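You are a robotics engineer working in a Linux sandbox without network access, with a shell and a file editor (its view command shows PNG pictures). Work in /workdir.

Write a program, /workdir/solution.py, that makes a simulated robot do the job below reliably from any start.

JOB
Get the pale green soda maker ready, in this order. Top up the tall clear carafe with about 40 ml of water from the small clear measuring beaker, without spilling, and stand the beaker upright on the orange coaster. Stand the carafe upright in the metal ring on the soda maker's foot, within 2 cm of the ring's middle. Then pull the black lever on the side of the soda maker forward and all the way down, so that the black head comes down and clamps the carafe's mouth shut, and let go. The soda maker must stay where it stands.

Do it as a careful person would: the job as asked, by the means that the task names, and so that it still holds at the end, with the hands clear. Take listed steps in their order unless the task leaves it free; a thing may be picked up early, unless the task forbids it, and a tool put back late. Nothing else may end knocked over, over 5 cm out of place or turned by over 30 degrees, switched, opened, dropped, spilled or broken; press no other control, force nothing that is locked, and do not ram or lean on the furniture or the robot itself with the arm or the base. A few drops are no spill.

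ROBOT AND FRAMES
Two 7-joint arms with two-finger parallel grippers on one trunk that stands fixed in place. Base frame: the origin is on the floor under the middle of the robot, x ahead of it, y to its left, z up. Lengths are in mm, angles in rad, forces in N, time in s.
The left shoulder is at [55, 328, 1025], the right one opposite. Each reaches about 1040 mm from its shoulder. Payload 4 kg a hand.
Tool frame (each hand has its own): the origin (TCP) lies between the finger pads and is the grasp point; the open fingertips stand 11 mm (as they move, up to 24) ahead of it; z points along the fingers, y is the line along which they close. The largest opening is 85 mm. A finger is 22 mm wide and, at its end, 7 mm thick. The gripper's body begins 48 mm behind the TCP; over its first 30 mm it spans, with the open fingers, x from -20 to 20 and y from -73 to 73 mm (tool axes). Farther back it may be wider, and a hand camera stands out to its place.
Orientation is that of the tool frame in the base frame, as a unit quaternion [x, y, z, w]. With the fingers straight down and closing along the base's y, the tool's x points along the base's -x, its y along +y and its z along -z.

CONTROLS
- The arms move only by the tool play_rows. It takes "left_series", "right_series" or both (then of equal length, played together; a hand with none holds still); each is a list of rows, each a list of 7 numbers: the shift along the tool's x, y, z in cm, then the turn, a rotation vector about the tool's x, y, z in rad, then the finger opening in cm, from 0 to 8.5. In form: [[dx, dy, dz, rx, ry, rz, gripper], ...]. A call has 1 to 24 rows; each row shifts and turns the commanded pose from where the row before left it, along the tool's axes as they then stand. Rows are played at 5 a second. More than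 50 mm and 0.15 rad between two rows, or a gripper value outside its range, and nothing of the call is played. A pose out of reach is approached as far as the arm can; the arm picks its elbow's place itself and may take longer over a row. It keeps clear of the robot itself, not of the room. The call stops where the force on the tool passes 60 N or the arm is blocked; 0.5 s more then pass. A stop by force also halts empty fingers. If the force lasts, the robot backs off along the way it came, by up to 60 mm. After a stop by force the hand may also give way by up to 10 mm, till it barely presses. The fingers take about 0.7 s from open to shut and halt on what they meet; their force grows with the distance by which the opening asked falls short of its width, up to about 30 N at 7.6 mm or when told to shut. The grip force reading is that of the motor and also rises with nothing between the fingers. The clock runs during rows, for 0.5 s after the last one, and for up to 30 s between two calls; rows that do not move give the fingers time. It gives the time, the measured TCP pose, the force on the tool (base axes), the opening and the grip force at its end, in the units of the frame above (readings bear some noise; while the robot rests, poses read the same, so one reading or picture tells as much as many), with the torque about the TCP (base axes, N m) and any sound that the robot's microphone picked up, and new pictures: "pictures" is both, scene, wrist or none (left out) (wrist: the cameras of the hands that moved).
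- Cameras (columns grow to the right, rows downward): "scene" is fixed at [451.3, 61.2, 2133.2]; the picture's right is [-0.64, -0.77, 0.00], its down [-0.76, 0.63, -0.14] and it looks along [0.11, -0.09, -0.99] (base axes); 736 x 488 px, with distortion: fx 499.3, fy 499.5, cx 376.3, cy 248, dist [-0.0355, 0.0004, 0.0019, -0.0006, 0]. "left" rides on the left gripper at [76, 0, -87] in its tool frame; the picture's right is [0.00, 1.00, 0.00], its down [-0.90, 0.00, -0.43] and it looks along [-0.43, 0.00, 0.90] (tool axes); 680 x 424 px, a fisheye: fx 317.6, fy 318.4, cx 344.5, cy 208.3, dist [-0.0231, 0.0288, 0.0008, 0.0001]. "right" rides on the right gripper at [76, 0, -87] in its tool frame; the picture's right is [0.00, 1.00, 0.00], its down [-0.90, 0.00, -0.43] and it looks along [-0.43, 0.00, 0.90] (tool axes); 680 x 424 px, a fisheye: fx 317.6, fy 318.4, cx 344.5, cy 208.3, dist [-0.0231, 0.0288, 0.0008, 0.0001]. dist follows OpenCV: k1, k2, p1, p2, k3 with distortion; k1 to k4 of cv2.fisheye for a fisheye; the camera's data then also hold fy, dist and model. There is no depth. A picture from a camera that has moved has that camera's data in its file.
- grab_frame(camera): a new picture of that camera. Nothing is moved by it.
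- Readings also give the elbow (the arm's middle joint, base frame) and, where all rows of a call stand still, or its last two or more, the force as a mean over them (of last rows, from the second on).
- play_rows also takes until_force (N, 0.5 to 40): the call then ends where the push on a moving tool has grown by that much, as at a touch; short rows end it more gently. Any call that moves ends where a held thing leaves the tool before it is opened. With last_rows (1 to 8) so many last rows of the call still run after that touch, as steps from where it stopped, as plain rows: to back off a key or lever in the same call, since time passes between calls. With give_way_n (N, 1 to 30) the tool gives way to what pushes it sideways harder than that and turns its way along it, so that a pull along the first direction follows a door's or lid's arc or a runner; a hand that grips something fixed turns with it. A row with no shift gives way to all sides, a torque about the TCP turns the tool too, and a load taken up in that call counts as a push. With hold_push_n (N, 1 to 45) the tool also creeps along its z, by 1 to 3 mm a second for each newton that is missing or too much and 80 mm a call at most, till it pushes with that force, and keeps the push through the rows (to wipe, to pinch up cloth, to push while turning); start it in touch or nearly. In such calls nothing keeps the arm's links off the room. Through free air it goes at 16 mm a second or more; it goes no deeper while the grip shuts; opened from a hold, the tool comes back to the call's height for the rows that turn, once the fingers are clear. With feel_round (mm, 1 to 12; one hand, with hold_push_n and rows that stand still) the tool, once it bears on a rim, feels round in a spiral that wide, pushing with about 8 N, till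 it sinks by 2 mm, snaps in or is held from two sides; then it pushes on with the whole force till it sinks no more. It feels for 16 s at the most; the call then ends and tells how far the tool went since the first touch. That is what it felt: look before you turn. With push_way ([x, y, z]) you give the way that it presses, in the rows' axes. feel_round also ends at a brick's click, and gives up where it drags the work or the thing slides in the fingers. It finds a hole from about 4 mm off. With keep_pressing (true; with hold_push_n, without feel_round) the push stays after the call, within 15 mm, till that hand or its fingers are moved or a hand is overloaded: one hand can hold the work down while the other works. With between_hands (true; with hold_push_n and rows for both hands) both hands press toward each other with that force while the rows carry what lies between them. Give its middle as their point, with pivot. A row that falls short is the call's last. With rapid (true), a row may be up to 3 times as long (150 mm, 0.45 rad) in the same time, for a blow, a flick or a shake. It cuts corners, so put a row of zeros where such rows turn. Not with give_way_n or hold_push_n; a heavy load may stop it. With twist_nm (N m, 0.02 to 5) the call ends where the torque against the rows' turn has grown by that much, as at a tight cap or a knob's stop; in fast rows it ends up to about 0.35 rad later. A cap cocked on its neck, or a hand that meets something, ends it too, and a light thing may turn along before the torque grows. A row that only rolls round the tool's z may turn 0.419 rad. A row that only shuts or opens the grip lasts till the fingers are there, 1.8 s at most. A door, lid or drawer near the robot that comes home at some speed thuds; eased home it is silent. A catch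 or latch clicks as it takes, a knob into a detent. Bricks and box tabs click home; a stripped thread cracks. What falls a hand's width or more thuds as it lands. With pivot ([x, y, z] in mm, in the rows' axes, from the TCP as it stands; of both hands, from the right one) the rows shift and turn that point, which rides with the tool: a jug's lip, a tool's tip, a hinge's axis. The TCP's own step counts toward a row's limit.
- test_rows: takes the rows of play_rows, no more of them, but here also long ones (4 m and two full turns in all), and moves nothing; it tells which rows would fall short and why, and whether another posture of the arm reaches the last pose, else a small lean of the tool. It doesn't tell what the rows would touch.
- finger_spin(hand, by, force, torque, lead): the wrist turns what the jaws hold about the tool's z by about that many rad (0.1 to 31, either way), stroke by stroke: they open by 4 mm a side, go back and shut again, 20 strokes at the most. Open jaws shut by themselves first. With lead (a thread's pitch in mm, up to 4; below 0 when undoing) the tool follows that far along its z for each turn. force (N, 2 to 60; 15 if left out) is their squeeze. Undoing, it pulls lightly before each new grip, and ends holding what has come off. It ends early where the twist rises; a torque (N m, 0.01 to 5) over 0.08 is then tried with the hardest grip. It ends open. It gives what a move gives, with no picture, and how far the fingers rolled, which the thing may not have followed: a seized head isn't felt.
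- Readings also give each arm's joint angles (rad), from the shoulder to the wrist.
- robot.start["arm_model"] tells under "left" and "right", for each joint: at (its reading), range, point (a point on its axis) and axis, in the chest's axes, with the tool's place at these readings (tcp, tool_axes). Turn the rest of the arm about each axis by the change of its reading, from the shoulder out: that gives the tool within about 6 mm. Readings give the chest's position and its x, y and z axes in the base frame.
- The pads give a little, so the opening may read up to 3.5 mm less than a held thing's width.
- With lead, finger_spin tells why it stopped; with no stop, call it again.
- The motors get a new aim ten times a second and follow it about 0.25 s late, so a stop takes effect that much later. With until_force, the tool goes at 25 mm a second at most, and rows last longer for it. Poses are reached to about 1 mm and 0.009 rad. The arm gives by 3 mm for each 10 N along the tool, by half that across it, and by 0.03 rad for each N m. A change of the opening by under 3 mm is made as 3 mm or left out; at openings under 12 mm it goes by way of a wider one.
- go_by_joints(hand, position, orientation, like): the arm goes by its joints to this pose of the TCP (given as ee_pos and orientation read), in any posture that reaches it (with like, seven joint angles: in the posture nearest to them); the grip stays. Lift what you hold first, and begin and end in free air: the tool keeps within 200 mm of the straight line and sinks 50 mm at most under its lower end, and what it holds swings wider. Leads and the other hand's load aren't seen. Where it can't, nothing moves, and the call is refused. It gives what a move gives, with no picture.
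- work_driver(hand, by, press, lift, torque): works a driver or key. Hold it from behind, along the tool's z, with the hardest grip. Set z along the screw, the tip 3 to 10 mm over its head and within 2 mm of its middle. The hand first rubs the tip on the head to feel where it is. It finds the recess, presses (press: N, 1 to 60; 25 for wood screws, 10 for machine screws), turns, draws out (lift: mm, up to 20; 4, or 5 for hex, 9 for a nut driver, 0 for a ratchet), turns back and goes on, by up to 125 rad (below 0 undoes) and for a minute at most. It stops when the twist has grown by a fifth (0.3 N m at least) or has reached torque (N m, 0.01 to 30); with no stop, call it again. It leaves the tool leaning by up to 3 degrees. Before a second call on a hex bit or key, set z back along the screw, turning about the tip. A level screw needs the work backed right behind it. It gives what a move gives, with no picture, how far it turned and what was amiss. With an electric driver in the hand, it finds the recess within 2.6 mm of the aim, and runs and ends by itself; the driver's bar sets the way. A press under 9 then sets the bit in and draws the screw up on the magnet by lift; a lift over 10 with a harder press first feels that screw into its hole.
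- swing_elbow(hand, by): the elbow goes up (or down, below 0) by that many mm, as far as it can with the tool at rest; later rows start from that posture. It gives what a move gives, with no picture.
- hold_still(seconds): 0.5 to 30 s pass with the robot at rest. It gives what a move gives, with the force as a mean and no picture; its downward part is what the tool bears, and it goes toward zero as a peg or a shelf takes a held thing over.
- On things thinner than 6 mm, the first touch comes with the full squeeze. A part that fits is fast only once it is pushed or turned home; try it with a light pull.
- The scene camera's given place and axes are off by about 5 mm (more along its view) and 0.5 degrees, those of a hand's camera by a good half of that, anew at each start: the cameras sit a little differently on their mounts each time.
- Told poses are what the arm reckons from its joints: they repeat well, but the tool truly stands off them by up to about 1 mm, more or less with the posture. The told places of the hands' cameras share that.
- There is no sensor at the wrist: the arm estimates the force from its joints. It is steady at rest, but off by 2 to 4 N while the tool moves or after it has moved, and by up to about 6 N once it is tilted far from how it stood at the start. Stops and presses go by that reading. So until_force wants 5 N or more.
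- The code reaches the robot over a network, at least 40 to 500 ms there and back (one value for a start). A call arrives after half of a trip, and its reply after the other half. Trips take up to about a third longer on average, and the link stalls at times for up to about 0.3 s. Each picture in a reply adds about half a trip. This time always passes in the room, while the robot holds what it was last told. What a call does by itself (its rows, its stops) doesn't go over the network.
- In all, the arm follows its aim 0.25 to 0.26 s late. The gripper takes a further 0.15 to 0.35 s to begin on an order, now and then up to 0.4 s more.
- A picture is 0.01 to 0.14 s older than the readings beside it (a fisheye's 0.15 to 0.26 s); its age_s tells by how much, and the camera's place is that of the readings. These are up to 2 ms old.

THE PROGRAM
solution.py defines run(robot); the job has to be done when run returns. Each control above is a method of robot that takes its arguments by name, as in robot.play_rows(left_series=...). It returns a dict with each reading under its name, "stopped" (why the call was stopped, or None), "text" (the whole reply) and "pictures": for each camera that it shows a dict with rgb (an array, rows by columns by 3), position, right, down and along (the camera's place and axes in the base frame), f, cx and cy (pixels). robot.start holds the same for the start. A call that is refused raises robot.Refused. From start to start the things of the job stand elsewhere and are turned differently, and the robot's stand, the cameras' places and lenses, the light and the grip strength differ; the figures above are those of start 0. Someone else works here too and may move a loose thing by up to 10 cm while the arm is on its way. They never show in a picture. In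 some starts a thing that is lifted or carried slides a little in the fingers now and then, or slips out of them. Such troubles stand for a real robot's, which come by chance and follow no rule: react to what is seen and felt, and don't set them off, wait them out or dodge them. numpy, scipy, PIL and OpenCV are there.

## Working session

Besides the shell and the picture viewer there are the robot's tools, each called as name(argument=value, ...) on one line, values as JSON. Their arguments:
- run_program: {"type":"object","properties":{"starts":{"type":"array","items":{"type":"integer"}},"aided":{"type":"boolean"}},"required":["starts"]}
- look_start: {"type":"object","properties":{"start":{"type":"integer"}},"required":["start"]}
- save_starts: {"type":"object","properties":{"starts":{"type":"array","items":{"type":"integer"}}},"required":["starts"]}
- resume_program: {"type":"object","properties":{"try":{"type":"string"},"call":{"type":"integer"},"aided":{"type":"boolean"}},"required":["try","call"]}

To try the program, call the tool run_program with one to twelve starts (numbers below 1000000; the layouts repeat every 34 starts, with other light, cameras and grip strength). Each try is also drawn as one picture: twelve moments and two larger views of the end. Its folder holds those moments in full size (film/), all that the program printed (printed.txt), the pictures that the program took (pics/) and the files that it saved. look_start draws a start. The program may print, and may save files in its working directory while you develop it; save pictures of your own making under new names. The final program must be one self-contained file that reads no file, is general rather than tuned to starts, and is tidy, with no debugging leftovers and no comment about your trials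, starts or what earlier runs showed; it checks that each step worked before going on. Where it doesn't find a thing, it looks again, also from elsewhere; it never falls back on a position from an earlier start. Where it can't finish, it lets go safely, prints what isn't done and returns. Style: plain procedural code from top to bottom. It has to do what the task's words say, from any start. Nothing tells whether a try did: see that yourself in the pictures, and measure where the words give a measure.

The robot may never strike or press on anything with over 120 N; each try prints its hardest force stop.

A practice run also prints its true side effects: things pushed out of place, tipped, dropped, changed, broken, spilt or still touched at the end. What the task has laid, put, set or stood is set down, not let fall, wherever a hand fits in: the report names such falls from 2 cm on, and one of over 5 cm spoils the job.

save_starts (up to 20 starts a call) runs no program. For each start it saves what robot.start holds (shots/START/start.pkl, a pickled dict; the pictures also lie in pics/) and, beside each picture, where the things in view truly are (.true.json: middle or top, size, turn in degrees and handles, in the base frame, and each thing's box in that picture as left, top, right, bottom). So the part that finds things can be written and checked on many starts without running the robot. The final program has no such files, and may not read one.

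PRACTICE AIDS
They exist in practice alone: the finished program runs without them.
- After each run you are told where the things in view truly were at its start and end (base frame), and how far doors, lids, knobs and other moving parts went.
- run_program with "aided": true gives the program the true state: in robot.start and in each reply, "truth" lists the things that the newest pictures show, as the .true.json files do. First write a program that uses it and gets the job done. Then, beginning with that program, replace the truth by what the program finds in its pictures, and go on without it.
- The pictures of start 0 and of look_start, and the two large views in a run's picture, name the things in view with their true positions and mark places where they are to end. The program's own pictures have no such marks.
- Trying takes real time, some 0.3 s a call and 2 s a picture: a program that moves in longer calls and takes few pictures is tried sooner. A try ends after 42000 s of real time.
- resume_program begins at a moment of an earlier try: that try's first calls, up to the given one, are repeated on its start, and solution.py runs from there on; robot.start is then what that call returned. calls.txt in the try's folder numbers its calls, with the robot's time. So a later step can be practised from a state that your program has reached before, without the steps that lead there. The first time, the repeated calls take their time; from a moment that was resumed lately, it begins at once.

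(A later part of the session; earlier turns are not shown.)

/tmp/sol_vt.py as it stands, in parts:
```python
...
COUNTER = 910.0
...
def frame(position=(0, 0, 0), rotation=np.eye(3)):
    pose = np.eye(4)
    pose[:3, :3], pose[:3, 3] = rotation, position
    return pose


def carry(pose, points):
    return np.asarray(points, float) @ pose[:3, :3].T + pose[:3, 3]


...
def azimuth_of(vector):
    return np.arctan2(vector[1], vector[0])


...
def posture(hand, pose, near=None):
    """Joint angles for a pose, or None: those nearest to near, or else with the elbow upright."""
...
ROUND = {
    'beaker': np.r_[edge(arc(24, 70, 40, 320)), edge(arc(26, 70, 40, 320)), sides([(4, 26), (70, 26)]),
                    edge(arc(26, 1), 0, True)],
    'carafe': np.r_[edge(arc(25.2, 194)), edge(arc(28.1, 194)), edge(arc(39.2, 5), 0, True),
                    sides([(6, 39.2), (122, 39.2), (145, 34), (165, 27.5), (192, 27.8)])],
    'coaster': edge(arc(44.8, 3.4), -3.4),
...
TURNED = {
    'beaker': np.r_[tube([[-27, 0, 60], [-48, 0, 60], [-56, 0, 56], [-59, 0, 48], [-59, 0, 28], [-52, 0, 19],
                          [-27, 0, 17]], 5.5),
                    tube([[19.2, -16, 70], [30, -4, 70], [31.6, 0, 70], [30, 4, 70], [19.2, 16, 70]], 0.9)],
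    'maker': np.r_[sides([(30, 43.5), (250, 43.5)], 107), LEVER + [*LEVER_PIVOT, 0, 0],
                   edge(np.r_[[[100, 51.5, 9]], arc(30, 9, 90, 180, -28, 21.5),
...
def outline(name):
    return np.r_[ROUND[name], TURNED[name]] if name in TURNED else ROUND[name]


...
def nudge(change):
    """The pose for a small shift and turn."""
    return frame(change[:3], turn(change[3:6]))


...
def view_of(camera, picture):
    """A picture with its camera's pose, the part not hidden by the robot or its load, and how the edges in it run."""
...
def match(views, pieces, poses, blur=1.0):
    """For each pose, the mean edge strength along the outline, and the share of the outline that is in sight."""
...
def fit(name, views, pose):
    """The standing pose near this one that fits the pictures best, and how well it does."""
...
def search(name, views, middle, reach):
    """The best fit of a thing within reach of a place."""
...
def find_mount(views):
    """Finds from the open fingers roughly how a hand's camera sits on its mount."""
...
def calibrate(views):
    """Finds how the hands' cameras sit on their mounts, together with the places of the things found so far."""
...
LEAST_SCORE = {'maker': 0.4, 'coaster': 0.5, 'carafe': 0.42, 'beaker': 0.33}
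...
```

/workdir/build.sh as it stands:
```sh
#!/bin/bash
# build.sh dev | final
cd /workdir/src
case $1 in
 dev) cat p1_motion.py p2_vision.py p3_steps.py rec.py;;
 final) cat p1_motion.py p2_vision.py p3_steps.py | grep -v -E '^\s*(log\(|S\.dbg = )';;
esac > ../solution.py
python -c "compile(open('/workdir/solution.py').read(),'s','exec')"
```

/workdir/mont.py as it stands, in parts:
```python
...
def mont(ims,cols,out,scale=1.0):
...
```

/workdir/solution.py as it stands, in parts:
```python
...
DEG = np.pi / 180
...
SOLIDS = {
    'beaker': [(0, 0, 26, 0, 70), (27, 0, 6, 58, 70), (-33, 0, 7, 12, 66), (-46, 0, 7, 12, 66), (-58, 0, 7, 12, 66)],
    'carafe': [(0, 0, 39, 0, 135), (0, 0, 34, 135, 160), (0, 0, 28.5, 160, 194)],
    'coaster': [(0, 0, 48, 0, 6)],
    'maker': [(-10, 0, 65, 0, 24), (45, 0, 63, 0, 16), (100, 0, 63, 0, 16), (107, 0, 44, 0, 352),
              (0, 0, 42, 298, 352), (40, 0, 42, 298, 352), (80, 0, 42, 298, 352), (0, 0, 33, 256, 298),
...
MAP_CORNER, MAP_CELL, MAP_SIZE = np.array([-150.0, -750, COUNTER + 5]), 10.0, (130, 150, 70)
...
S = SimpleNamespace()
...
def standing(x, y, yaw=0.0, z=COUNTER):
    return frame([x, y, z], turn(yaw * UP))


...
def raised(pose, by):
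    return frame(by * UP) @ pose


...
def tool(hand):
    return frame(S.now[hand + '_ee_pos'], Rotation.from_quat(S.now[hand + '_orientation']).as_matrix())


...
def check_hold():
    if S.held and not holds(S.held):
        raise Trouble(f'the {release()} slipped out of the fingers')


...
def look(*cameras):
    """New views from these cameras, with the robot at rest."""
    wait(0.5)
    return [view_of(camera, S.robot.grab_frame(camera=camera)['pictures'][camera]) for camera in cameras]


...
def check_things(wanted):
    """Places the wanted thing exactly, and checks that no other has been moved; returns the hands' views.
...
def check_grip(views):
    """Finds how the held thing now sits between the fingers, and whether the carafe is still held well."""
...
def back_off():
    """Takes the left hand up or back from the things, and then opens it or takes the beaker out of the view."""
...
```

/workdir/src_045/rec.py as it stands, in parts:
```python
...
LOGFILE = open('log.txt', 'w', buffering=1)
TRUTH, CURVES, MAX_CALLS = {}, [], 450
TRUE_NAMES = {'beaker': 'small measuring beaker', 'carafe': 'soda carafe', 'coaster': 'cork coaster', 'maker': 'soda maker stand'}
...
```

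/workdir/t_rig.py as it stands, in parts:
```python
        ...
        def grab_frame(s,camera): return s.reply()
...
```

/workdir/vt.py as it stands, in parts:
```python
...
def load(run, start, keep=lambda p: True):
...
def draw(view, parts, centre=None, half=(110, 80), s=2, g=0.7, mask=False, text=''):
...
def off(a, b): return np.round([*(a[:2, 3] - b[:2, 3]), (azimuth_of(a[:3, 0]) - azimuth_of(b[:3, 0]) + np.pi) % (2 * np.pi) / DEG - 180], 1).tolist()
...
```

```bash
cd /workdir && cat probe_tail.py | head -50; cat fake.py | head -70
```

```text
def run(robot):
    S.robot, S.now, S.held = robot, dict(robot.start), None
    S.at = {'maker': standing(805, -10)}
    S.aim = {'left': tool('left'), 'right': on_lever(77.5 * DEG)}
    S.opening = {'left': 85.0, 'right': 0.0}

    def show(tag):
        v = tool('right')[:3, 3] - carry(S.at['maker'], LEVER_PIVOT)
        T = [(t['name'][11:], t.get('centre'), {k: t[k] for k in t if k in ('angle', 'value', 'at', 'now')}) for t in
             robot.grab_frame(camera='left').get('truth') or [] if 'lever' in t['name']]
        print(tag, 'angle %.1f r %.0f' % (np.arctan2(-v[0], v[2]) / DEG, np.hypot(v[0], v[2])), S.now['right_ft_force'],
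              S.now['right_moment'], np.round(joints('right'), 2).tolist(), (S.now.get('stopped') or '')[:20], T)
    show('start')
    play('right', [on_lever(angle) for angle in LEVER_DOWN + np.arange(24) * DEG], until_force=13)
    show('first')
    v = tool('right')[:3, 3] - carry(S.at['maker'], LEVER_PIVOT)
    play('right', [on_lever(angle) for angle in np.arctan2(-v[0], v[2]) + np.arange(1, 25) * DEG], until_force=20)
    show('second')
    set_fingers('right', 26)
    slide('right', drawn_back(S.aim['right'], 100), 10)
    show('end')
"""Kinematic stand-in for the robot with maps from recorded surveys. fake.py RUN_START[:LAYOUT] ..."""
import vt, json, traceback, builtins
from vt import *
G = vars(vt)
def layout(n):
    T = {}
    for c in ('scene', 'left', 'right'):
        for t in json.load(open(f'/workdir/shots/{n}/pics/000_{c}.true.json'))['things']: T.setdefault(t['name'], t)
    if 'soda maker stand' not in T:
        p = T['soda maker clamp lever']['pivot']; T['soda maker stand'] = dict(name='soda maker stand', top=[p[0] - 15, p[1] + 50, 926], yaw=-90)
    return {name: true_pose(T, name) for name in NAMES}
MAPS = {}
def mapped(run, start):
    if (run, start) not in MAPS:
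        V = surveyed(run, start); map_counter(V); MAPS[run, start] = S.map.copy(), S.counter_places.copy(), S.front, dict(S.at)
    return MAPS[run, start]
class Fake:
    class Refused(Exception): pass
    def __init__(s, n):
        s.start = pickle.load(open(f'/workdir/shots/{n % 34}/start.pkl', 'rb'))
        s.q = {h: np.array(s.start[h + '_joint angles']) for h in ('left', 'right')}; s.gap = {'left': 85, 'right': 85}; s.hops = 0; s.notes = []; s.lever = 0; s.level = 38; s.path = []
    def reply(s, stopped=None):
        r = dict(stopped=stopped, text='', time=0)
        for h in s.q:
            p = forward(h, s.q[h])[0]
            r.update({h + '_ee_pos': p[:3, 3], h + '_orientation': Rotation.from_matrix(p[:3, :3]).as_quat(), h + '_joint angles': s.q[h], h + '_finger_gap': s.gap[h], h + '_grasp_force': 20})
        return r
    def go_by_joints(s, hand, position, like, orientation):
        for q in np.linspace(s.q[hand], like, 12): s.audit(hand, q)
        s.q[hand] = np.array(like); s.hops += 1; return s.reply()
    def audit(s, hand, q):
        if hand == 'left' and S.held: s.bend = min(getattr(s, 'bend', (9,)), (np.hypot(q[1], q[5]), [f.name for f in traceback.extract_stack() if f.name in G][-4:-2]))
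        body = laden(S.held, S.in_hand) if hand == 'left' and S.held else hand_points(s.gap[hand])
        P = np.r_[carry(forward(hand, q)[0], body), arm_points(hand, q)[:18]]; D = true_gap(P, s.stand); D[:, -18:] -= 50
        k, j = np.unravel_index(D.argmin(), D.shape); d = D[k, j]
        what = '%s %s %s %s map%.0f' % (hand[0], 'arm' if j >= len(body) else np.round(body[j]).astype(int).tolist(), 'pitcher handle dish blender berries pasta die fridge cabinet'.split()[k], np.round(P[j] - [*s.stand, 0]).astype(int).tolist(), distance(P[j:j + 1])[0] - 50 * (j >= len(body)))
        s.path.append((d, what, [f.name for f in traceback.extract_stack() if f.name in G and f.name not in ('run', 'hop', 'play')]))
    def hold_still(s, seconds):
        return s.reply()
    def play_rows(s, left_series=None, right_series=None, until_force=None):
        h = 'left' if left_series else 'right'; p = forward(h, s.q[h])[0]
        if len(left_series or []) >= 20 and 'pour' in [f.name for f in traceback.extract_stack()]: s.level -= 21
        if h == 'right' and until_force in (13, 20): s.lever = 85 * DEG; return s.reply('touch')
        for row in (left_series or right_series)[:7 if until_force and S.held else 99]:
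            assert np.linalg.norm(row[:3]) <= 5 and np.linalg.norm(row[3:6]) <= 0.15, row
            p = p @ frame(np.array(row[:3]) * 10, turn(row[3:6])); q = posture(h, p, s.q[h])
            if q is None: s.notes.append('SHORT ' + traceback.extract_stack()[-4].name); return s.reply('short')
            if abs(q - s.q[h]).max() > 0.3: s.notes.append('jump %.2f ' % abs(q - s.q[h]).max() + traceback.extract_stack()[-4].name)
            s.q[h] = q; s.gap[h] = max(row[6] * 10, 52 if h == 'left' else 13); s.audit(h, q)
        return s.reply('touch' if until_force and S.held else None)
def true_gap(P, stand):
    x, y, z = (P - [*stand, 0]).T
    def cyl(a, b, r, top): return np.hypot((np.hypot(x - a, y - b) - r).clip(0), (z - top).clip(0))
    def box(x0, x1, y0, y1, z0, z1): return np.linalg.norm([np.maximum(x0 - x, x - x1).clip(0), np.maximum(y0 - y, y - y1).clip(0), np.maximum(z0 - z, z - z1).clip(0)], axis=0)
    return np.array([cyl(-185, -110, 45, 1035), box(-191, -179, -70, -25, 940, 1028), cyl(-140, 380, 85, 962), cyl(55, -310, 85, 1295), cyl(-175, -310, 75, 950),
                   box(-52, 300, 277, 490, 0, 1197), box(-88, 0, 345, 415, 1000, 1070), box(-400, 400, -900, -455, 0, 3000), box(30, 400, -900, 900, 1425, 3000)])
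def attempt(run_, start, n=None, at=None):
    m, places, front, at0 = mapped(run_, start); r = Fake(start if n is None else n)
    at = at or (dict(at0) if n is None else layout(n)); dy = int(round((at['maker'][1, 3] - at0['maker'][1, 3]) / 10)); dx = int(round((at['maker'][0, 3] - at0['maker'][0, 3]) / 10))
    m = np.concatenate([m[:25], ndimage.shift(m, (dx, dy, 0), order=0, mode='nearest')[25:]]); r.stand = at['maker'][:2, 3].copy()
    def survey(attempt):
        if attempt: raise SystemExit
        for hand, eye, target in LOOKOUTS: travel(hand, looking(eye, target))
        S.at, S.map, S.counter_places, S.front, S.beaker_sightings = dict(at), m.copy(), places + [dx * 10, dy * 10, 0], front + dx * 10, []
    def check_grip(views):
        g = np.linalg.inv(S.in_hand); r.notes.append('%s az%.0f p%.0f' % (S.held[0], azimuth_of(g[:3, 0] + g[:3, 2]) / DEG, np.arcsin(-g[2, 2].clip(-1, 1)) / DEG))
    def printer(*a):
        if a[0].startswith('Looking'):
            r.notes.append('!!! %s @%s' % (a[1], '>'.join(f.name for f in traceback.extract_tb(sys.exc_info()[2])))); raise SystemExit
    G.update(survey=survey, check_grip=check_grip, print=printer, look=lambda *c: [None] * len(c), check_things=lambda w: [None] * 2, lever_angle=lambda v: r.lever,
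```

```bash
cd /workdir && cat > probe_tail.py <<'E'


def run(robot):
    S.robot, S.now, S.held = robot, dict(robot.start), 'beaker'
    S.mount = {camera: np.zeros(6) for camera in ('left', 'right', 'scene')}
    S.front, S.watched = 300, set()
    S.map = np.full(MAP_SIZE, 200.0)
    S.at = {'beaker': standing(643.5, 149.7, 178 * DEG), 'coaster': standing(800, 300), 'maker': standing(1000, -300)}
    S.aim = {h: tool(h) for h in ('left', 'right')}
    S.opening = {'left': 41.0, 'right': 85.0}
    S.in_hand, S.landed = np.linalg.inv(tool('left')) @ raised(S.at['beaker'], 25), False

    def show(tag):
        print(tag, S.held, S.now['left_ee_pos'], S.now['left_finger_gap'], S.now['left_grasp_force'], S.now['left_ft_force'],
              [{k: t.get(k) for k in ('centre', 'tilt', 'foot_top_z')} for t in robot.grab_frame(camera='left').get('truth') or [] if 'beaker' in t['name']])
    print('arm_model' in robot.start, S.now['left_grasp_force'])
    try:
        check_hold()
    except Trouble as trouble:
        print(trouble, S.landed)
    show('after check')
    try:
        keep = S.in_hand
        check_grip(look('left'))
        print('not seen')
    except Trouble as trouble:
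        print('seen:', trouble, np.linalg.inv(S.in_hand)[2, 3])
    S.in_hand, S.landed = keep, True
    try:
        back_off()
    except Trouble as trouble:
        print(trouble)
    show('end')
E
./build.sh final && cat probe_tail.py >> solution.py
```

```text
(no output)
```

resume_program(try="046_start78", call=151, aided=true)

```text
start 78: the program ran to its end; ended at 362 s after 13 calls; force stops 0; side effects: none; picture: runs/049_start78/film.png
truly, at the start (base frame, mm): small measuring beaker middle [641.0, 226.0, 945.0], turned 174.0 degrees; soda carafe middle [542.0, 55.0, 1007.0], turned 44.0 degrees; cork coaster middle [837.0, 125.0, 913.0], turned 179.0 degrees; soda maker stand top [755.0, -10.0, 926.0], turned -90.0 degrees; soda maker clamp lever middle [770.0, -64.0, 1268.0], turned to 0.1 degrees (shut 0.0, open 85.0); strawberry middle [550.0, -338.0, 929.0], turned -154.0 degrees; strawberry middle [581.0, -297.0, 929.0], turned 86.0 degrees; blue berry dish middle [580.0, -320.0, 921.0], turned 90.0 degrees; strawberry middle [604.0, -330.0, 930.0], turned -29.0 degrees; yellow pasta dish middle [615.0, 370.0, 936.0], turned 90.0 degrees; pasta maker start button middle [701.0, 325.0, 1123.0], slid to -0.0 (shut 0.0, open 3.0); pasta die ring middle [689.0, 370.0, 1035.0], turned to 60.0 degrees (shut 0.0, open 60.0); white milk pitcher middle [570.0, -100.0, 972.0], turned -90.0 degrees; blender speed dial middle [717.0, -320.0, 995.0], turned to 0.0 degrees (shut 0.0, open 120.0); blender jug middle [810.0, -345.0, 1163.0], turned -90.0 degrees
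truly, at the end (base frame, mm): small measuring beaker middle [663.0, 149.0, 945.0], turned 178.0 degrees; soda carafe middle [542.0, 55.0, 1007.0], turned 44.0 degrees; cork coaster middle [837.0, 125.0, 913.0], turned 179.0 degrees; soda maker stand top [755.0, -10.0, 926.0], turned -90.0 degrees; soda maker clamp lever middle [770.0, -64.0, 1268.0], turned to 0.1 degrees (shut 0.0, open 85.0); pasta maker start button middle [701.0, 325.0, 1123.0], slid to -0.0 (shut 0.0, open 3.0); soda maker head middle [755.0, -10.0, 1182.0], slid to 0.2 (shut 0.0, open 53.0); pasta die ring middle [689.0, 370.0, 1035.0], turned to 60.0 degrees (shut 0.0, open 60.0); soda maker middle [800.0, -10.0, 1086.0], turned -90.0 degrees; yellow pasta dish middle [615.0, 370.0, 936.0], turned 90.0 degrees; soda maker gas button middle [780.0, -10.0, 1274.0], slid to -0.0 (shut 0.0, open 8.0); pasta maker middle [830.0, 370.0, 1040.0], turned -90.0 degrees; white milk pitcher middle [570.0, -100.0, 972.0], turned -90.0 degrees; pasta maker tub middle [860.0, 370.0, 1117.0], turned -90.0 degrees; pasta maker lid middle [857.0, 370.0, 1183.0], turned to -0.0 degrees (shut 0.0, open 98.0); strawberry middle [550.0, -338.0, 929.0], turned -154.0 degrees
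truly, parts that move: soda maker clamp lever turns from 0 (shut) to 85 (open) degrees: 0.1 at the start, 0.1 to 0.1 on the way, 0.1 at the end; pasta maker start button slides from 0 (shut) to 3 (open) mm: -0 at the start, -0 to -0 on the way, -0 at the end; pasta die ring turns from 0 (shut) to 60 (open) degrees: 60 at the start, 60 to 60 on the way, 60 at the end; blender speed dial turns from 0 (shut) to 120 (open) degrees: 0 at the start, 0 to 0 on the way, 0 at the end; soda maker head slides from 0 (shut) to 53 (open) mm: 0.2 at the start, 0.2 to 0.2 on the way, 0.2 at the end; cutlery top drawer slides from 0 (shut) to 445 (open) mm: 0 at the start, 0 to 0 on the way, 0 at the end; soda maker gas button slides from 0 (shut) to 8 (open) mm: -0 at the start, -0 to -0 on the way, -0 at the end; pasta maker lid turns from 0 (shut) to 98 (open) degrees: -0 at the start, -0 to -0 on the way, -0 at the end
True 0.0
the beaker slid in the fingers True
after check beaker [649.4, 149.9, 984.9] 49.6 33.4 [0.5, 1.6, 0.5] [{'centre': [663.0, 149.0, 945.0], 'tilt': 0, 'foot_top_z': [910.0, 980.0]}]
seen: the beaker slid in the fingers 74.42518452500391
end None [649.3, 149.9, 1080.1] 84.8 0.2 [-0.5, -0.3, -0.1] [{'centre': [663.0, 149.0, 945.0], 'tilt': 0, 'foot_top_z': [910.0, 980.0]}]
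```

```bash
cd /workdir && ./build.sh final && python - <<'E'
import glob, json, numpy as np
for f in sorted(glob.glob('runs/046_start78/pics/*.json'),key=lambda f:int(f.split('/')[-1].split('_')[0]))[:62]:
    j=json.load(open(f)); print(f.split('/')[-1][:-5], np.round(j['position']).astype(int).tolist(), np.round(j['along'],2).tolist(), end=' | ')
print(j.keys())
E
```

```text
000_left [297, 337, 1216] [0.43, -0.0, -0.9] | 000_scene [448, 675, 1789] [0.1, -0.76, -0.65] | 000_right [297, -335, 1216] [0.43, -0.0, -0.9] | 008_left [381, 130, 1330] [0.59, -0.12, -0.8] | 013_left [521, 190, 1340] [0.26, -0.13, -0.96] | 018_left [470, 451, 1330] [0.31, -0.59, -0.74] | 021_left [356, 331, 1335] [0.52, -0.46, -0.71] | 026_right [400, -69, 1301] [0.61, 0.23, -0.76] | 030_right [520, -90, 1340] [0.26, 0.15, -0.95] | 038_right [354, -269, 1335] [0.51, 0.52, -0.69] | 041_scene [448, 675, 1789] [0.1, -0.76, -0.65] | 053_left [589, 266, 1154] [0.16, -0.17, -0.97] | 054_right [354, -269, 1335] [0.51, 0.52, -0.69] | 061_left [355, 154, 1330] [0.62, -0.17, -0.77] | 065_left [495, 214, 1340] [0.32, -0.18, -0.93] | 072_left [445, 474, 1330] [0.35, -0.61, -0.71] | 075_left [330, 355, 1335] [0.55, -0.48, -0.68] | 080_right [374, -46, 1300] [0.65, 0.17, -0.74] | 084_right [494, -66, 1340] [0.32, 0.1, -0.94] | 089_right [329, -246, 1335] [0.55, 0.47, -0.69] | 098_left [589, 266, 1154] [0.16, -0.18, -0.97] | 099_right [329, -246, 1335] [0.55, 0.47, -0.69] | 105_left [384, 96, 1330] [0.59, -0.05, -0.81] | 108_left [524, 156, 1340] [0.26, -0.06, -0.96] | 116_left [474, 416, 1330] [0.32, -0.55, -0.77] | 119_left [359, 297, 1335] [0.54, -0.41, -0.73] | 124_right [403, -104, 1300] [0.59, 0.31, -0.74] | 127_right [523, -124, 1340] [0.26, 0.23, -0.94] | 134_right [358, -304, 1336] [0.49, 0.56, -0.67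] | 141_left [654, 263, 1153] [-0.17, -0.17, -0.97] | 142_right [358, -304, 1336] [0.49, 0.56, -0.67] | 149_left [661, 272, 1085] [-0.16, -0.17, -0.97] | 152_left [669, 246, 1085] [-0.15, -0.18, -0.97] | 155_left [677, 220, 1086] [-0.15, -0.18, -0.97] | 158_left [684, 195, 1087] [-0.13, -0.18, -0.97] | 161_left [684, 195, 1087] [-0.13, -0.18, -0.97] | 162_right [358, -304, 1336] [0.49, 0.56, -0.67] | 169_left [678, 188, 1155] [-0.13, -0.17, -0.98] | 170_right [358, -304, 1336] [0.49, 0.56, -0.67] | 176_left [727, 152, 1140] [-0.43, -0.01, -0.9] | 177_right [358, -304, 1336] [0.49, 0.56, -0.67] | 187_left [402, 158, 1329] [0.55, -0.19, -0.81] | 190_left [542, 219, 1340] [0.22, -0.2, -0.96] | 196_left [491, 479, 1330] [0.27, -0.63, -0.73] | 200_left [377, 358, 1335] [0.48, -0.51, -0.71] | 207_right [421, -41, 1300] [0.59, 0.17, -0.79] | 211_right [541, -62, 1340] [0.22, 0.1, -0.97] | 218_right [377, -241, 1336] [0.49, 0.49, -0.72] | 225_left [347, 124, 1330] [0.63, -0.11, -0.77] | 229_left [486, 184, 1339] [0.33, -0.12, -0.94] | 235_left [436, 444, 1330] [0.37, -0.57, -0.73] | 238_left [321, 325, 1335] [0.57, -0.44, -0.69] | 241_right [365, -75, 1300] [0.66, 0.24, -0.72] | 246_right [485, -96, 1340] [0.33, 0.16, -0.93] | 252_right [320, -276, 1335] [0.55, 0.51, -0.67] | 259_left [411, 113, 1330] [0.55, -0.09, -0.83] | 262_left [551, 172, 1339] [0.2, -0.09, -0.98] | 269_left [501, 431, 1330] [0.27, -0.58, -0.77] | 272_left [386, 312, 1335] [0.49, -0.45, -0.75] | 278_right [430, -88, 1300] [0.55, 0.29, -0.78] | 281_right [550, -108, 1340] [0.2, 0.19, -0.96] | 289_right [384, -288, 1335] [0.46, 0.55, -0.7] | dict_keys(['position', 'right', 'down', 'along', 'f', 'cx', 'cy', 'fy', 'dist', 'model', 'age_s'])
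```

```bash
cd /workdir && cat > fl.py <<'E'
"""Views from the pictures of a final-build run (poses derived from the cameras' data)."""
from vt import *
import json, vt
_d=np.array([[0,1,0],[-0.90,0,-0.43],[-0.43,0,0.90]],float)
def final_views(folder, names, gaps, layout):
    S.robot=SimpleNamespace(start=pickle.load(open(f'shots/{layout}/start.pkl','rb'))); S.now=dict(S.robot.start); S.held=None
    if not hasattr(S,'mount'): S.mount={c:np.zeros(6) for c in('left','right','scene')}
    first={c:json.load(open(f'{folder}/pics/000_{c}.json')) for c in('left','right')}
    told=lambda j:frame(j['position'],np.transpose([j['right'],j['down'],j['along']]))
    rel={c:np.linalg.inv(told(first[c]))@tool(c) for c in first}
    out=[]
    for n in names:
        cam=n.split('_')[1]; j=json.load(open(f'{folder}/pics/{n}.json')); j['rgb']=cv2.imread(f'{folder}/pics/{n}.png')[...,::-1]
        p=told(j)@rel[cam]; q=posture(cam,p)
        S.now.update({cam+'_ee_pos':p[:3,3],cam+'_orientation':Rotation.from_matrix(p[:3,:3]).as_quat(),cam+'_finger_gap':gaps.get(n,85)})
        if q is not None: S.now[cam+'_joint angles']=q
        v=view_of(cam,j); v.n=n; out.append(v)
    return out
E
cat > t78.py <<'E'
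from fl import *
F='runs/046_start78'
H=final_views(F,'008_left 013_left 018_left 021_left 026_right 030_right 038_right'.split(),{},78%34)
for cam in('left','right'): find_mount([v for v in H if v.camera==cam])
S.at={}
for name in LEAST_SCORE:
    pose,score=search(name,H,[660,40,COUNTER],350); S.at[name]=pose; print(name,np.round(pose[:3,3]),round(azimuth_of(pose[:3,0])/DEG),round(float(score),2))
    if name in('coaster','beaker'): calibrate(H)
print(S.mount)
ims=[]
for a,b in(('053_left','054_right'),('098_left','099_right'),('141_left','142_right')):
    V=final_views(F,[b,a,b],{a:70},78%34)[1:]
    before=S.at['beaker']; pose,score=fit('beaker',V,before); print(a,off(pose,before),round(float(score),2),'as stood',[np.round(match([v],p,before),2).tolist() for v in V for p in(ROUND['beaker'],TURNED['beaker'])])
    for v in V: ims.append(draw(v,[(outline('beaker'),before),(TURNED['beaker'],pose)],carry(before,[0,0,40]),(95,85),2,mask=True))
mont(ims[:4],4,'v/a.png')
E
export OMP_NUM_THREADS=1 OPENBLAS_NUM_THREADS=1; python t78.py
```

```text
maker [754.  -9. 910.] 0 1.1
coaster [836. 126. 910.] 0 1.51
carafe [541.  56. 910.] 0 0.71
beaker [621. 230. 910.] 172 0.5
{'left': array([-2.25778883e-01, -2.05674442e+00,  3.79187793e-01, -2.01468781e-03,
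        4.06541908e-03,  2.39711375e-03]), 'right': array([-1.55814197e+00,  3.94224959e+00,  3.71674342e+00, -6.71752128e-04,
       -1.14876167e-03,  3.63933369e-03]), 'scene': array([0., 0., 0., 0., 0., 0.])}
053_left [0.3, -1.1, -0.0] 0.48 as stood [[0.49, 1.0], [0.31, 1.0], [0.33, 1.0], [0.07, 1.0]]
098_left [0.3, -1.1, -0.2] 0.46 as stood [[0.5, 1.0], [0.33, 1.0], [0.26, 1.0], [-0.09, 1.0]]
141_left [-0.3, -0.1, 2.0] 0.51 as stood [[0.68, 1.0], [0.39, 1.0], [0.27, 1.0], [-0.06, 1.0]]
```

```bash
cd /workdir && cat >> t78.py <<'E'
yaws=np.arange(0,360,2)
def curve(V,pose):
    turns=standing(*pose[:2,3])@np.array([standing(0,0,y,0) for y in yaws*DEG]); s=match(V,TURNED['beaker'],turns,2)[0]
    pk=np.flatnonzero(s==ndimage.maximum_filter(s,7,mode='wrap')); pk=pk[np.argsort(-s[pk])[:4]]; return ' '.join('%d(%.2f)'%(yaws[k],s[k]) for k in pk)
print('survey',curve(H,S.at['beaker']))
H2=final_views(F,'054_right 061_left 065_left 072_left 075_left 080_right 084_right 089_right'.split(),{},78%34)[1:]
print('survey2',curve(H2,S.at['beaker']))
for a,b in(('053_left','054_right'),('098_left','099_right'),('141_left','142_right')):
    V=final_views(F,[b,a,b],{a:70},78%34)[1:]
    print(a,curve(V,S.at['beaker']),'| left only',curve(V[:1],S.at['beaker']))
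E
export OMP_NUM_THREADS=1 OPENBLAS_NUM_THREADS=1; python t78.py | tail -5
```

```text
survey 172(0.20) 92(0.08) 42(0.06) 56(0.05)
survey2 172(0.20) 46(0.08) 36(0.07) 82(0.06)
053_left 172(0.23) 120(0.15) 106(0.13) 34(0.12) | left only 172(0.30) 120(0.17) 252(0.17) 302(0.13)
098_left 172(0.22) 120(0.15) 248(0.15) 184(0.14) | left only 172(0.31) 184(0.21) 252(0.17) 120(0.17)
141_left 174(0.29) 54(0.24) 38(0.20) 68(0.14) | left only 174(0.40) 56(0.25) 38(0.18) 296(0.15)
```

View /workdir/v/a.png

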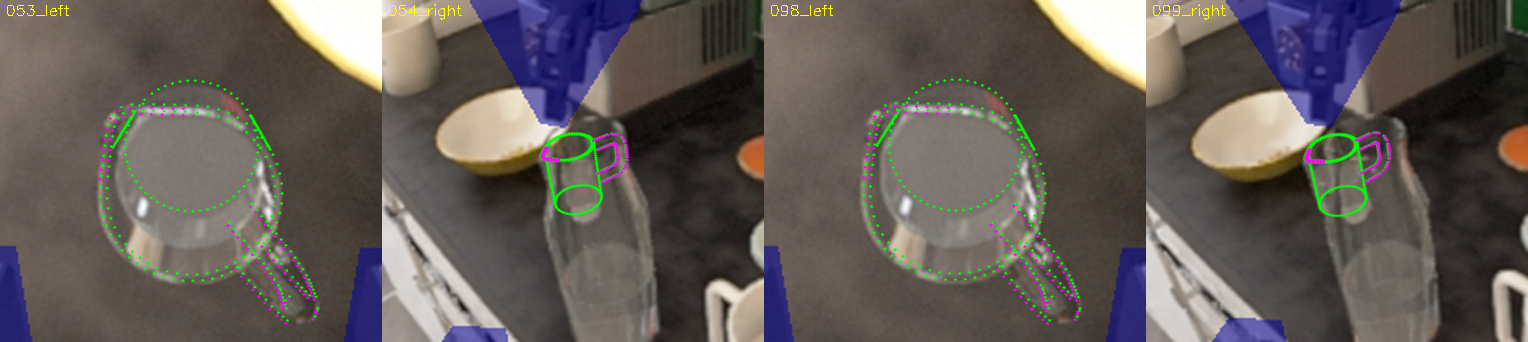

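```bash
cd /workdir && python - <<'E'
s=open('fl.py').read()
s=s.replace("first={c:json.load(open(f'{folder}/pics/000_{c}.json')) for c in('left','right')}","first={c:S.robot.start['pictures'][c] for c in('left','right')}")
open('fl.py','w').write(s)
E
export OMP_NUM_THREADS=1 OPENBLAS_NUM_THREADS=1; python t78.py; diff runs/046_start78/solution.py src_045/solution_final.py && sed -n 45,58p runs/046_start78/calls.txt
```

```text
maker [754.  -9. 910.] 0 1.07
coaster [836. 126. 910.] 0 1.52
carafe [541.  56. 910.] 0 0.7
beaker [621. 229. 910.] 172 0.5
{'left': array([-3.97772261e-01, -2.01849061e+00,  4.21987031e-01, -1.55695285e-03,
        4.47643749e-03,  1.25785439e-03]), 'right': array([-5.93671445e-01,  3.60466850e+00,  4.26858072e+00, -1.01242743e-03,
       -2.62351997e-03,  3.48715179e-03]), 'scene': array([0., 0., 0., 0., 0., 0.])}
053_left [0.1, -1.0, 0.0] 0.48 as stood [[0.54, 1.0], [0.32, 1.0], [0.33, 1.0], [0.07, 1.0]]
098_left [0.2, -0.9, -0.2] 0.46 as stood [[0.55, 1.0], [0.35, 1.0], [0.27, 1.0], [-0.09, 1.0]]
141_left [-0.4, 0.1, 2.1] 0.51 as stood [[0.68, 1.0], [0.38, 1.0], [0.26, 1.0], [-0.07, 1.0]]
survey 172(0.20) 92(0.08) 42(0.06) 56(0.05)
survey2 172(0.20) 48(0.08) 36(0.08) 84(0.06)
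053_left 172(0.23) 120(0.15) 106(0.13) 254(0.12) | left only 172(0.30) 120(0.17) 252(0.17) 302(0.13)
098_left 172(0.22) 120(0.15) 244(0.15) 184(0.14) | left only 172(0.32) 184(0.20) 254(0.17) 120(0.17)
141_left 174(0.29) 54(0.23) 38(0.20) 72(0.15) | left only 174(0.40) 56(0.24) 38(0.18) 68(0.18)
45 123.4 s hold_still
46 123.5 s grab_frame
47 129.1 s go_by_joints
48 130.2 s hold_still
49 130.3 s grab_frame
50 132.2 s go_by_joints
51 134.1 s go_by_joints
52 136.0 s go_by_joints
53 137.7 s go_by_joints
54 138.9 s hold_still
55 139.0 s grab_frame
56 141.5 s go_by_joints
57 142.7 s hold_still
58 142.8 s grab_frame
```

```bash
cd /workdir && ./build.sh dev && sed -i 's/TRUTH, CURVES, MAX_CALLS = {}, \[\], 450/TRUTH, CURVES, MAX_CALLS = {}, [], 48/' solution.py && grep -n "MAX_CALLS =" solution.py
```

```text
1383:TRUTH, CURVES, MAX_CALLS = {}, [], 48
```

run_program(starts=[78], aided=true)

```text
start 78: the program ran to its end; ended at 120 s after 48 calls; force stops 0; side effects: none; picture: runs/050_start78/film.png
truly, at the start (base frame, mm): small measuring beaker middle [641.0, 226.0, 945.0], turned 174.0 degrees; soda carafe middle [542.0, 55.0, 1007.0], turned 44.0 degrees; cork coaster middle [837.0, 125.0, 913.0], turned 179.0 degrees; soda maker stand top [755.0, -10.0, 926.0], turned -90.0 degrees; soda maker clamp lever middle [770.0, -64.0, 1268.0], turned to 0.1 degrees (shut 0.0, open 85.0); strawberry middle [550.0, -338.0, 929.0], turned -154.0 degrees; strawberry middle [581.0, -297.0, 929.0], turned 86.0 degrees; blue berry dish middle [580.0, -320.0, 921.0], turned 90.0 degrees; strawberry middle [604.0, -330.0, 930.0], turned -29.0 degrees; yellow pasta dish middle [615.0, 370.0, 936.0], turned 90.0 degrees; pasta maker start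 button middle [701.0, 325.0, 1123.0], slid to -0.0 (shut 0.0, open 3.0); pasta die ring middle [689.0, 370.0, 1035.0], turned to 60.0 degrees (shut 0.0, open 60.0); white milk pitcher middle [570.0, -100.0, 972.0], turned -90.0 degrees; blender speed dial middle [717.0, -320.0, 995.0], turned to 0.0 degrees (shut 0.0, open 120.0); blender jug middle [810.0, -345.0, 1163.0], turned -90.0 degrees
truly, at the end (base frame, mm): small measuring beaker middle [637.0, 226.0, 945.0], turned 167.0 degrees; soda carafe middle [542.0, 55.0, 1007.0], turned 44.0 degrees; cork coaster middle [837.0, 125.0, 913.0], turned 179.0 degrees; soda maker stand top [755.0, -10.0, 926.0], turned -90.0 degrees; soda maker clamp lever middle [770.0, -64.0, 1268.0], turned to 0.1 degrees (shut 0.0, open 85.0); pasta maker start button middle [701.0, 325.0, 1123.0], slid to -0.0 (shut 0.0, open 3.0); pasta die ring middle [689.0, 370.0, 1035.0], turned to 60.0 degrees (shut 0.0, open 60.0); yellow pasta dish middle [615.0, 370.0, 936.0], turned 90.0 degrees; pasta maker middle [830.0, 370.0, 1040.0], turned -90.0 degrees; pasta maker tub middle [860.0, 370.0, 1117.0], turned -90.0 degrees; soda maker head middle [755.0, -10.0, 1182.0], slid to 0.2 (shut 0.0, open 53.0); pasta maker lid middle [857.0, 370.0, 1183.0], turned to -0.0 degrees (shut 0.0, open 98.0); soda maker middle [800.0, -10.0, 1086.0], turned -90.0 degrees; white milk pitcher middle [570.0, -100.0, 972.0], turned -90.0 degrees; soda maker gas button middle [780.0, -10.0, 1274.0], slid to -0.0 (shut 0.0, open 8.0); strawberry middle [550.0, -338.0, 929.0], turned -154.0 degrees
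truly, parts that move: soda maker clamp lever turns from 0 (shut) to 85 (open) degrees: 0.1 at the start, 0.1 to 0.1 on the way, 0.1 at the end; pasta maker start button slides from 0 (shut) to 3 (open) mm: -0 at the start, -0 to -0 on the way, -0 at the end; pasta die ring turns from 0 (shut) to 60 (open) degrees: 60 at the start, 60 to 60 on the way, 60 at the end; blender speed dial turns from 0 (shut) to 120 (open) degrees: 0 at the start, 0 to 0 on the way, 0 at the end; soda maker head slides from 0 (shut) to 53 (open) mm: 0.2 at the start, 0.2 to 0.2 on the way, 0.2 at the end; soda maker gas button slides from 0 (shut) to 8 (open) mm: -0 at the start, -0 to -0 on the way, -0 at the end; pasta maker lid turns from 0 (shut) to 98 (open) degrees: -0 at the start, -0 to -0 on the way, -0 at the end; cutlery top drawer slides from 0 (shut) to 445 (open) mm: 0 at the start, 0 to 0 on the way, 0 at the end
Looking again, because the beaker slid in the fingers
off
    let_go('beaker')
    ~~~~~~^^^^^^^^^^
  File "solution.py", line 1029, in let_go
    return check_things(name)
  File "solution.py", line 878, in check_things
    views = look('left', 'right')
  File "solution.py", line 560, in look
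    wait(0.5)
    ~~~~^^^^^
  File "solution.py", line 137, in wait
    note(S.robot.hold_still(seconds=seconds))
         ~~~~~~~~~~~~~~~~~~^^^^^^^^^^^^^^^^^
  File "solution.py", line 1432, in call
    if self.count > MAX_CALLS: raise RuntimeError('dev bail-out')
                               ^^^^^^^^^^^^^^^^^^^^^^^^^^^^^^^^^^
RuntimeError: dev bail-out
```

```bash
cd /workdir && ./build.sh final && grep -v -E "look (left|right)" runs/050_start78/log.txt | grep -v "survey>hop" | cut -c1-210 | head -60
```

```text
0 t0.0  
1 t8.3 hop  r [379.9, -320.3, 1199.9] q[0.0, -0.4, -0.0, 1.8, 0.0, 1.2, -0.0] F[-0.8, -0.5, 0.1] gap 85.1
2 t16.9 hop  l [379.5, 320.1, 1200.1] q[0.0, -0.4, -0.0, 1.8, 0.0, 1.2, -0.1] F[0.6, 1.1, -2.0] gap 85.1
   ## survey maker [755, -10, 910] score 1.08 err [-0.3, -0.1, 0.0] yaw 0  1.08 0.29 0.23 0.21
   ## survey coaster [837, 125, 910] score 1.47 err [0.2, -0.4, 0.0] yaw 0  1.47 0.36 0.00 0.00
   ## survey carafe [541, 55, 910] score 0.70 err [-0.7, -0.0, 0.0] yaw 0  0.70 0.35 0.25 0.24
   ## survey beaker [621, 228, 910] score 0.50 err [-0.9, 0.4, 0.0] yaw -1  0.50 0.25 0.25 0.22
30 t-1.0 survey>look scene
31 t92.6 top_up>take_beaker>take>set_fingers>play  l [396.6, 293.0, 1233.6] q[-0.9, -0.3, 0.0, 2.1, -1.2, 1.5, 1.9] F[1.7, 1.1, -2.3] gap 70.4
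32 t95.5 top_up>take_beaker>take>travel>hop  l [342.4, 228.6, 1220.5] q[-0.5, -0.2, 0.0, 1.8, -0.8, 1.6, 1.4] F[0.6, 1.2, -0.8] gap 70.4
33 t98.4 top_up>take_beaker>take>travel>hop  l [486.9, 245.0, 1160.7] q[-0.1, 0.3, -0.0, 1.2, -0.4, 1.7, 0.7] F[0.7, -0.6, -0.7] gap 70.4
34 t100.6 top_up>take_beaker>take>travel>hop  l [620.6, 228.0, 1053.7] q[0.2, 0.7, 0.0, 0.9, 0.0, 1.6, 0.6] F[-0.1, 0.9, 0.6] gap 70.4
35 t101.7 top_up>take_beaker>take>set_fingers>play  l [620.5, 228.3, 1053.7] q[0.2, 0.7, 0.0, 0.9, 0.0, 1.6, 0.6] F[-0.1, 0.9, 0.4] gap 70.4
   ## check maker [752, -10, 910] score 0.79 err [-2.9, 0.3, 0.0] yaw 0  
   ## check coaster [834, 125, 910] score 1.04 err [-2.8, -0.2, 0.0] yaw 0  
   ## check carafe [540, 54, 910] score 0.81 err [-1.7, -0.8, 0.0] yaw 0  
   ## check beaker* [620, 229, 910] score 0.58 err [-1.8, 0.5, 0.0] yaw -1  
39 t104.2 top_up>take_beaker>take>slide>play  l [619.4, 228.1, 1046.7] q[0.2, 0.6, 0.0, 0.9, 0.0, 1.6, 0.6] F[-1.2, 0.4, -0.3] gap 70.4
40 t108.3 top_up>take_beaker>take>slide>play  l [619.7, 228.6, 958.6] q[0.2, 0.7, -0.0, 1.2, 0.0, 1.3, 0.6] F[0.6, 0.0, -1.0] gap 70.4
41 t109.9 top_up>take_beaker>take>close_on>set_fingers>play  l [619.7, 228.6, 958.7] q[0.2, 0.7, -0.0, 1.2, 0.0, 1.3, 0.6] F[0.5, -0.2, -0.6] gap 50.9
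42 t111.4 top_up>take_beaker>take>slide>play  l [619.6, 228.7, 984.1] q[0.2, 0.7, -0.0, 1.1, 0.0, 1.4, 0.6] F[0.9, -0.8, -1.5] gap 49.9
   ## held beaker [617, 232, 920] score 0.51 err [-1.3, 1.6, 0.0] yaw 6 slip [-3.6, -0.0, 14.9] [-0.1, -0.6, -0.7] 
   ## TROUBLE the beaker slid in the fingers
45 t115.2 back_off>slide>play  l [619.8, 228.7, 973.4] q[0.2, 0.7, -0.0, 1.1, 0.0, 1.3, 0.6] F[-0.5, -0.4, 2.7] gap 49.9
   STOP stopped in row 7 (left hand): the force on the tool changed by as much as was asked; the commanded pose now li
46 t116.9 back_off>let_go>set_fingers>play  l [619.8, 228.7, 973.4] q[0.2, 0.7, -0.0, 1.1, 0.0, 1.3, 0.6] F[-0.3, -0.6, 2.4] gap 70.4
47 t119.1 back_off>let_go>slide>play  l [619.6, 228.8, 1069.0] q[0.2, 0.7, -0.0, 0.9, 0.0, 1.6, 0.6] F[0.9, 1.8, -1.7] gap 70.4
Traceback (most recent call last):
  File "solution.py", line 1440, in run
    job(recorder)
    ~~~^^^^^^^^^^
  File "solution.py", line 1356, in run
    back_off()
    ~~~~~~~~^^
  File "solution.py", line 1091, in back_off
    let_go('beaker')
    ~~~~~~^^^^^^^^^^
  File "solution.py", line 1029, in let_go
    return check_things(name)
  File "solution.py", line 878, in check_things
    views = look('left', 'right')
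  File "solution.py", line 560, in look
    wait(0.5)
    ~~~~^^^^^
  File "solution.py", line 137, in wait
    note(S.robot.hold_still(seconds=seconds))
         ~~~~~~~~~~~~~~~~~~^^^^^^^^^^^^^^^^^
  File "solution.py", line 1432, in call
    if self.count > MAX_CALLS: raise RuntimeError('dev bail-out')
                               ^^^^^^^^^^^^^^^^^^^^^^^^^^^^^^^^^^
RuntimeError: dev bail-out
```

```bash
cd /workdir && cat > t78b.py <<'E'
from fl import *
F='runs/046_start78'
vt.log=lambda *a: print('   ',a[0],a[1],np.round(a[2][:3,3]).tolist(),round(azimuth_of(a[2][:3,0])/DEG),round(float(a[3]),2))
def surv(names,first):
    H=final_views(F,names,{},78%34)[-7:]
    if first:
        for cam in('left','right'): find_mount([v for v in H if v.camera==cam])
        S.at={}
    for name in LEAST_SCORE:
        pose,score=search(name,H,[660,40,COUNTER],350)
        if name in S.at: pose,score=max((pose,score),fit(name,H,S.at[name]),key=lambda f:f[1])
        S.at[name]=pose; vt.log('survey',name,pose,score)
        if first and name in('coaster','beaker'): calibrate(H)
S.watched=set(SOLIDS)
for names,(a,b) in(('008_left 013_left 018_left 021_left 026_right 030_right 038_right',('053_left','054_right')),('054_right 061_left 065_left 072_left 075_left 080_right 084_right 089_right',('098_left','099_right'))):
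    surv(names.split(),names[:3]=='008')
    V=final_views(F,[b,a,b],{a:70},78%34)[1:]; vt.look=lambda *c:V
    try: check_things('beaker'); print('passed')
    except Trouble as t: print(t)
E
export OMP_NUM_THREADS=1 OPENBLAS_NUM_THREADS=1; python t78b.py; cat runs/046_start78/calls.txt | sed -n 28,45p | tr '\n' ';'
```

```text
    survey maker [754.0, -9.0, 910.0] 0 1.07
    survey coaster [836.0, 126.0, 910.0] 0 1.52
    survey carafe [541.0, 56.0, 910.0] 0 0.7
    survey beaker [621.0, 229.0, 910.0] 172 0.5
    check maker [752.0, -9.0, 910.0] 0 0.91
    check coaster [836.0, 126.0, 910.0] 0 1.14
    check carafe [541.0, 55.0, 910.0] 0 0.73
    check beaker* [621.0, 228.0, 910.0] 172 0.48
passed
    survey maker [753.0, -10.0, 910.0] 0 1.11
    survey coaster [835.0, 125.0, 910.0] 0 1.54
    survey carafe [541.0, 56.0, 910.0] 0 0.73
    survey beaker [621.0, 229.0, 910.0] 173 0.52
    check maker [752.0, -10.0, 910.0] 1 0.88
    check coaster [837.0, 126.0, 910.0] 0 1.15
    check carafe [541.0, 55.0, 910.0] 0 0.71
    check beaker* [621.0, 229.0, 910.0] 172 0.46
passed
28 65.7 s grab_frame;29 88.3 s hold_still;30 88.5 s grab_frame;31 91.9 s play_rows;32 99.7 s go_by_joints;33 102.5 s go_by_joints;34 105.0 s go_by_joints;35 108.3 s go_by_joints;36 110.6 s go_by_joints;37 111.7 s play_rows;38 112.8 s hold_still;39 112.9 s grab_frame;40 113.1 s grab_frame;41 114.3 s play_rows;42 115.7 s play_rows;43 118.9 s go_by_joints;44 122.2 s go_by_joints;45 123.4 s hold_still;
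```

```bash
cd /workdir && cat runs/046_start78/printed.txt | head -4; ls runs/050_start78/pics/*.png | sed 's#.*/##' | tr '\n' ' '; echo; grep -n "grab_frame" runs/046_start78/calls.txt | head -24 | cut -d: -f2 | tr '\n' ';'; echo; sed -n 74,125p runs/046_start78/calls.txt | cut -d' ' -f1,2,4 | sed 's/go_by_joints/J/; s/play_rows/P/; s/hold_still/H/; s/grab_frame/G/' | tr '\n' ';'
```

```text
Looking again, because the beaker is not seen as it stood
Looking again, because the beaker is not seen as it stood
Looking again, because the beaker slipped out of the fingers
Looking again, because the beaker was not found
000_left.png 000_right.png 000_scene.png 008_left.png 013_left.png 018_left.png 021_left.png 026_right.png 030_right.png 038_right.png 041_scene.png 050_left.png 051_right.png 058_left.png 
5 22.5 s grab_frame;9 30.5 s grab_frame;13 38.0 s grab_frame;16 41.9 s grab_frame;19 48.6 s grab_frame;22 56.0 s grab_frame;28 65.7 s grab_frame;30 88.5 s grab_frame;39 112.9 s grab_frame;40 113.1 s grab_frame;46 123.5 s grab_frame;49 130.3 s grab_frame;55 139.0 s grab_frame;58 142.8 s grab_frame;62 156.4 s grab_frame;65 162.3 s grab_frame;69 171.8 s grab_frame;76 210.9 s grab_frame;77 211.1 s grab_frame;82 220.0 s grab_frame;85 225.7 s grab_frame;92 239.3 s grab_frame;95 243.1 s grab_frame;99 251.6 s grab_frame;
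74 209.6 P;75 210.8 H;76 210.9 G;77 211.1 G;78 212.7 P;79 214.1 P;80 218.7 J;81 219.8 H;82 220.0 G;83 224.4 J;84 225.6 H;85 225.7 G;86 228.5 J;87 232.1 J;88 234.5 J;89 236.1 J;90 238.0 J;91 239.2 H;92 239.3 G;93 241.8 J;94 243.0 H;95 243.1 G;96 246.8 J;97 250.3 J;98 251.4 H;99 251.6 G;100 255.0 J;101 256.1 H;102 256.3 G;103 257.8 J;104 260.2 J;105 261.9 J;106 264.0 J;107 265.2 H;108 265.3 G;109 285.4 P;110 290.4 J;111 295.2 J;112 296.4 P;113 297.5 H;114 297.7 G;115 297.9 G;116 299.0 P;117 303.1 P;118 304.5 P;119 305.9 P;120 307.1 H;121 307.2 G;122 310.7 P;123 311.8 H;124 311.9 G;125 313.8 P;
```

```bash
cd /workdir && cat > t78c.py <<'E'
from fl import *
F='runs/046_start78'
for a in('053_left','098_left','141_left','176_left'):
    v=final_views(F,[a],{a:70},78%34)[0]; g=raised(v.left,-53)@frame([0,0,42]); print(a,np.round(g[:3,3],1),'az %.1f pitch %.1f'%(azimuth_of(g[:3,0]+g[:3,2]*0)/DEG,np.arctan2(-g[2,2],g[2,0])/DEG))
E
export OMP_NUM_THREADS=1 OPENBLAS_NUM_THREADS=1; python t78c.py
```

```text
053_left [620.4 229.  959.2] az 132.3 pitch 78.0
098_left [620.4 228.7 959.4] az 132.7 pitch 78.0
141_left [619.2 229.8 958.9] az 45.3 pitch 78.1
176_left [650.5 152.3 959. ] az 0.7 pitch 89.9
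```

```bash
cd /workdir && cat > t78d.py <<'E'
from fl import *
F='runs/046_start78'
S.mount={'left':np.array([-.4,-2.02,.42,-1.56e-3,4.48e-3,1.26e-3]),'right':np.array([-.59,3.6,4.27,-1e-3,-2.6e-3,3.5e-3]),'scene':np.zeros(6)}
R=np.random.default_rng(1)
for a,b in(('053_left','054_right'),('098_left','099_right')):
    V=final_views(F,[b,a,b],{a:70},78%34)[1:]; out=[]
    for k in range(14):
        for v in V: v.pose=v.told@nudge(S.mount[v.camera]+R.normal(size=6)*[.4,.4,.4,.001,.001,.001]*(k>0))
        before=standing(620.4,229.0,172.3*DEG); p,s=fit('beaker',V,before); out.append('%s %.2f'%(off(p,before),s))
    print(a,' | '.join(out))
E
export OMP_NUM_THREADS=1 OPENBLAS_NUM_THREADS=1; python t78d.py
```

```text
053_left [0.2, -0.6, 0.0] 0.48 | [-0.1, -0.6, -0.0] 0.49 | [-1.0, -0.8, -0.6] 0.49 | [-0.6, -0.3, -0.0] 0.49 | [0.8, -0.7, 0.1] 0.47 | [0.5, -0.7, 0.0] 0.48 | [0.0, -0.9, 0.1] 0.47 | [0.7, -0.5, 0.0] 0.48 | [0.1, -0.6, 0.0] 0.47 | [0.6, -0.1, 0.0] 0.47 | [0.5, 0.7, 1.3] 0.47 | [0.2, -0.9, 0.0] 0.47 | [0.2, -0.2, 0.1] 0.48 | [0.1, -0.8, 0.0] 0.48
098_left [0.2, -0.5, -0.2] 0.46 | [0.2, 0.1, -0.1] 0.46 | [0.1, 0.5, -0.2] 0.46 | [-0.3, -0.5, -0.2] 0.46 | [0.0, -0.6, -0.2] 0.45 | [-0.4, -0.6, -0.1] 0.46 | [0.6, -0.4, -0.1] 0.45 | [0.0, -0.4, -0.2] 0.46 | [-0.0, 0.0, -0.1] 0.46 | [0.6, -0.0, -0.2] 0.45 | [-0.3, -0.6, -0.2] 0.46 | [0.2, -0.7, -0.2] 0.46 | [-0.3, -0.6, -0.3] 0.45 | [-0.1, -0.3, -0.3] 0.46
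```

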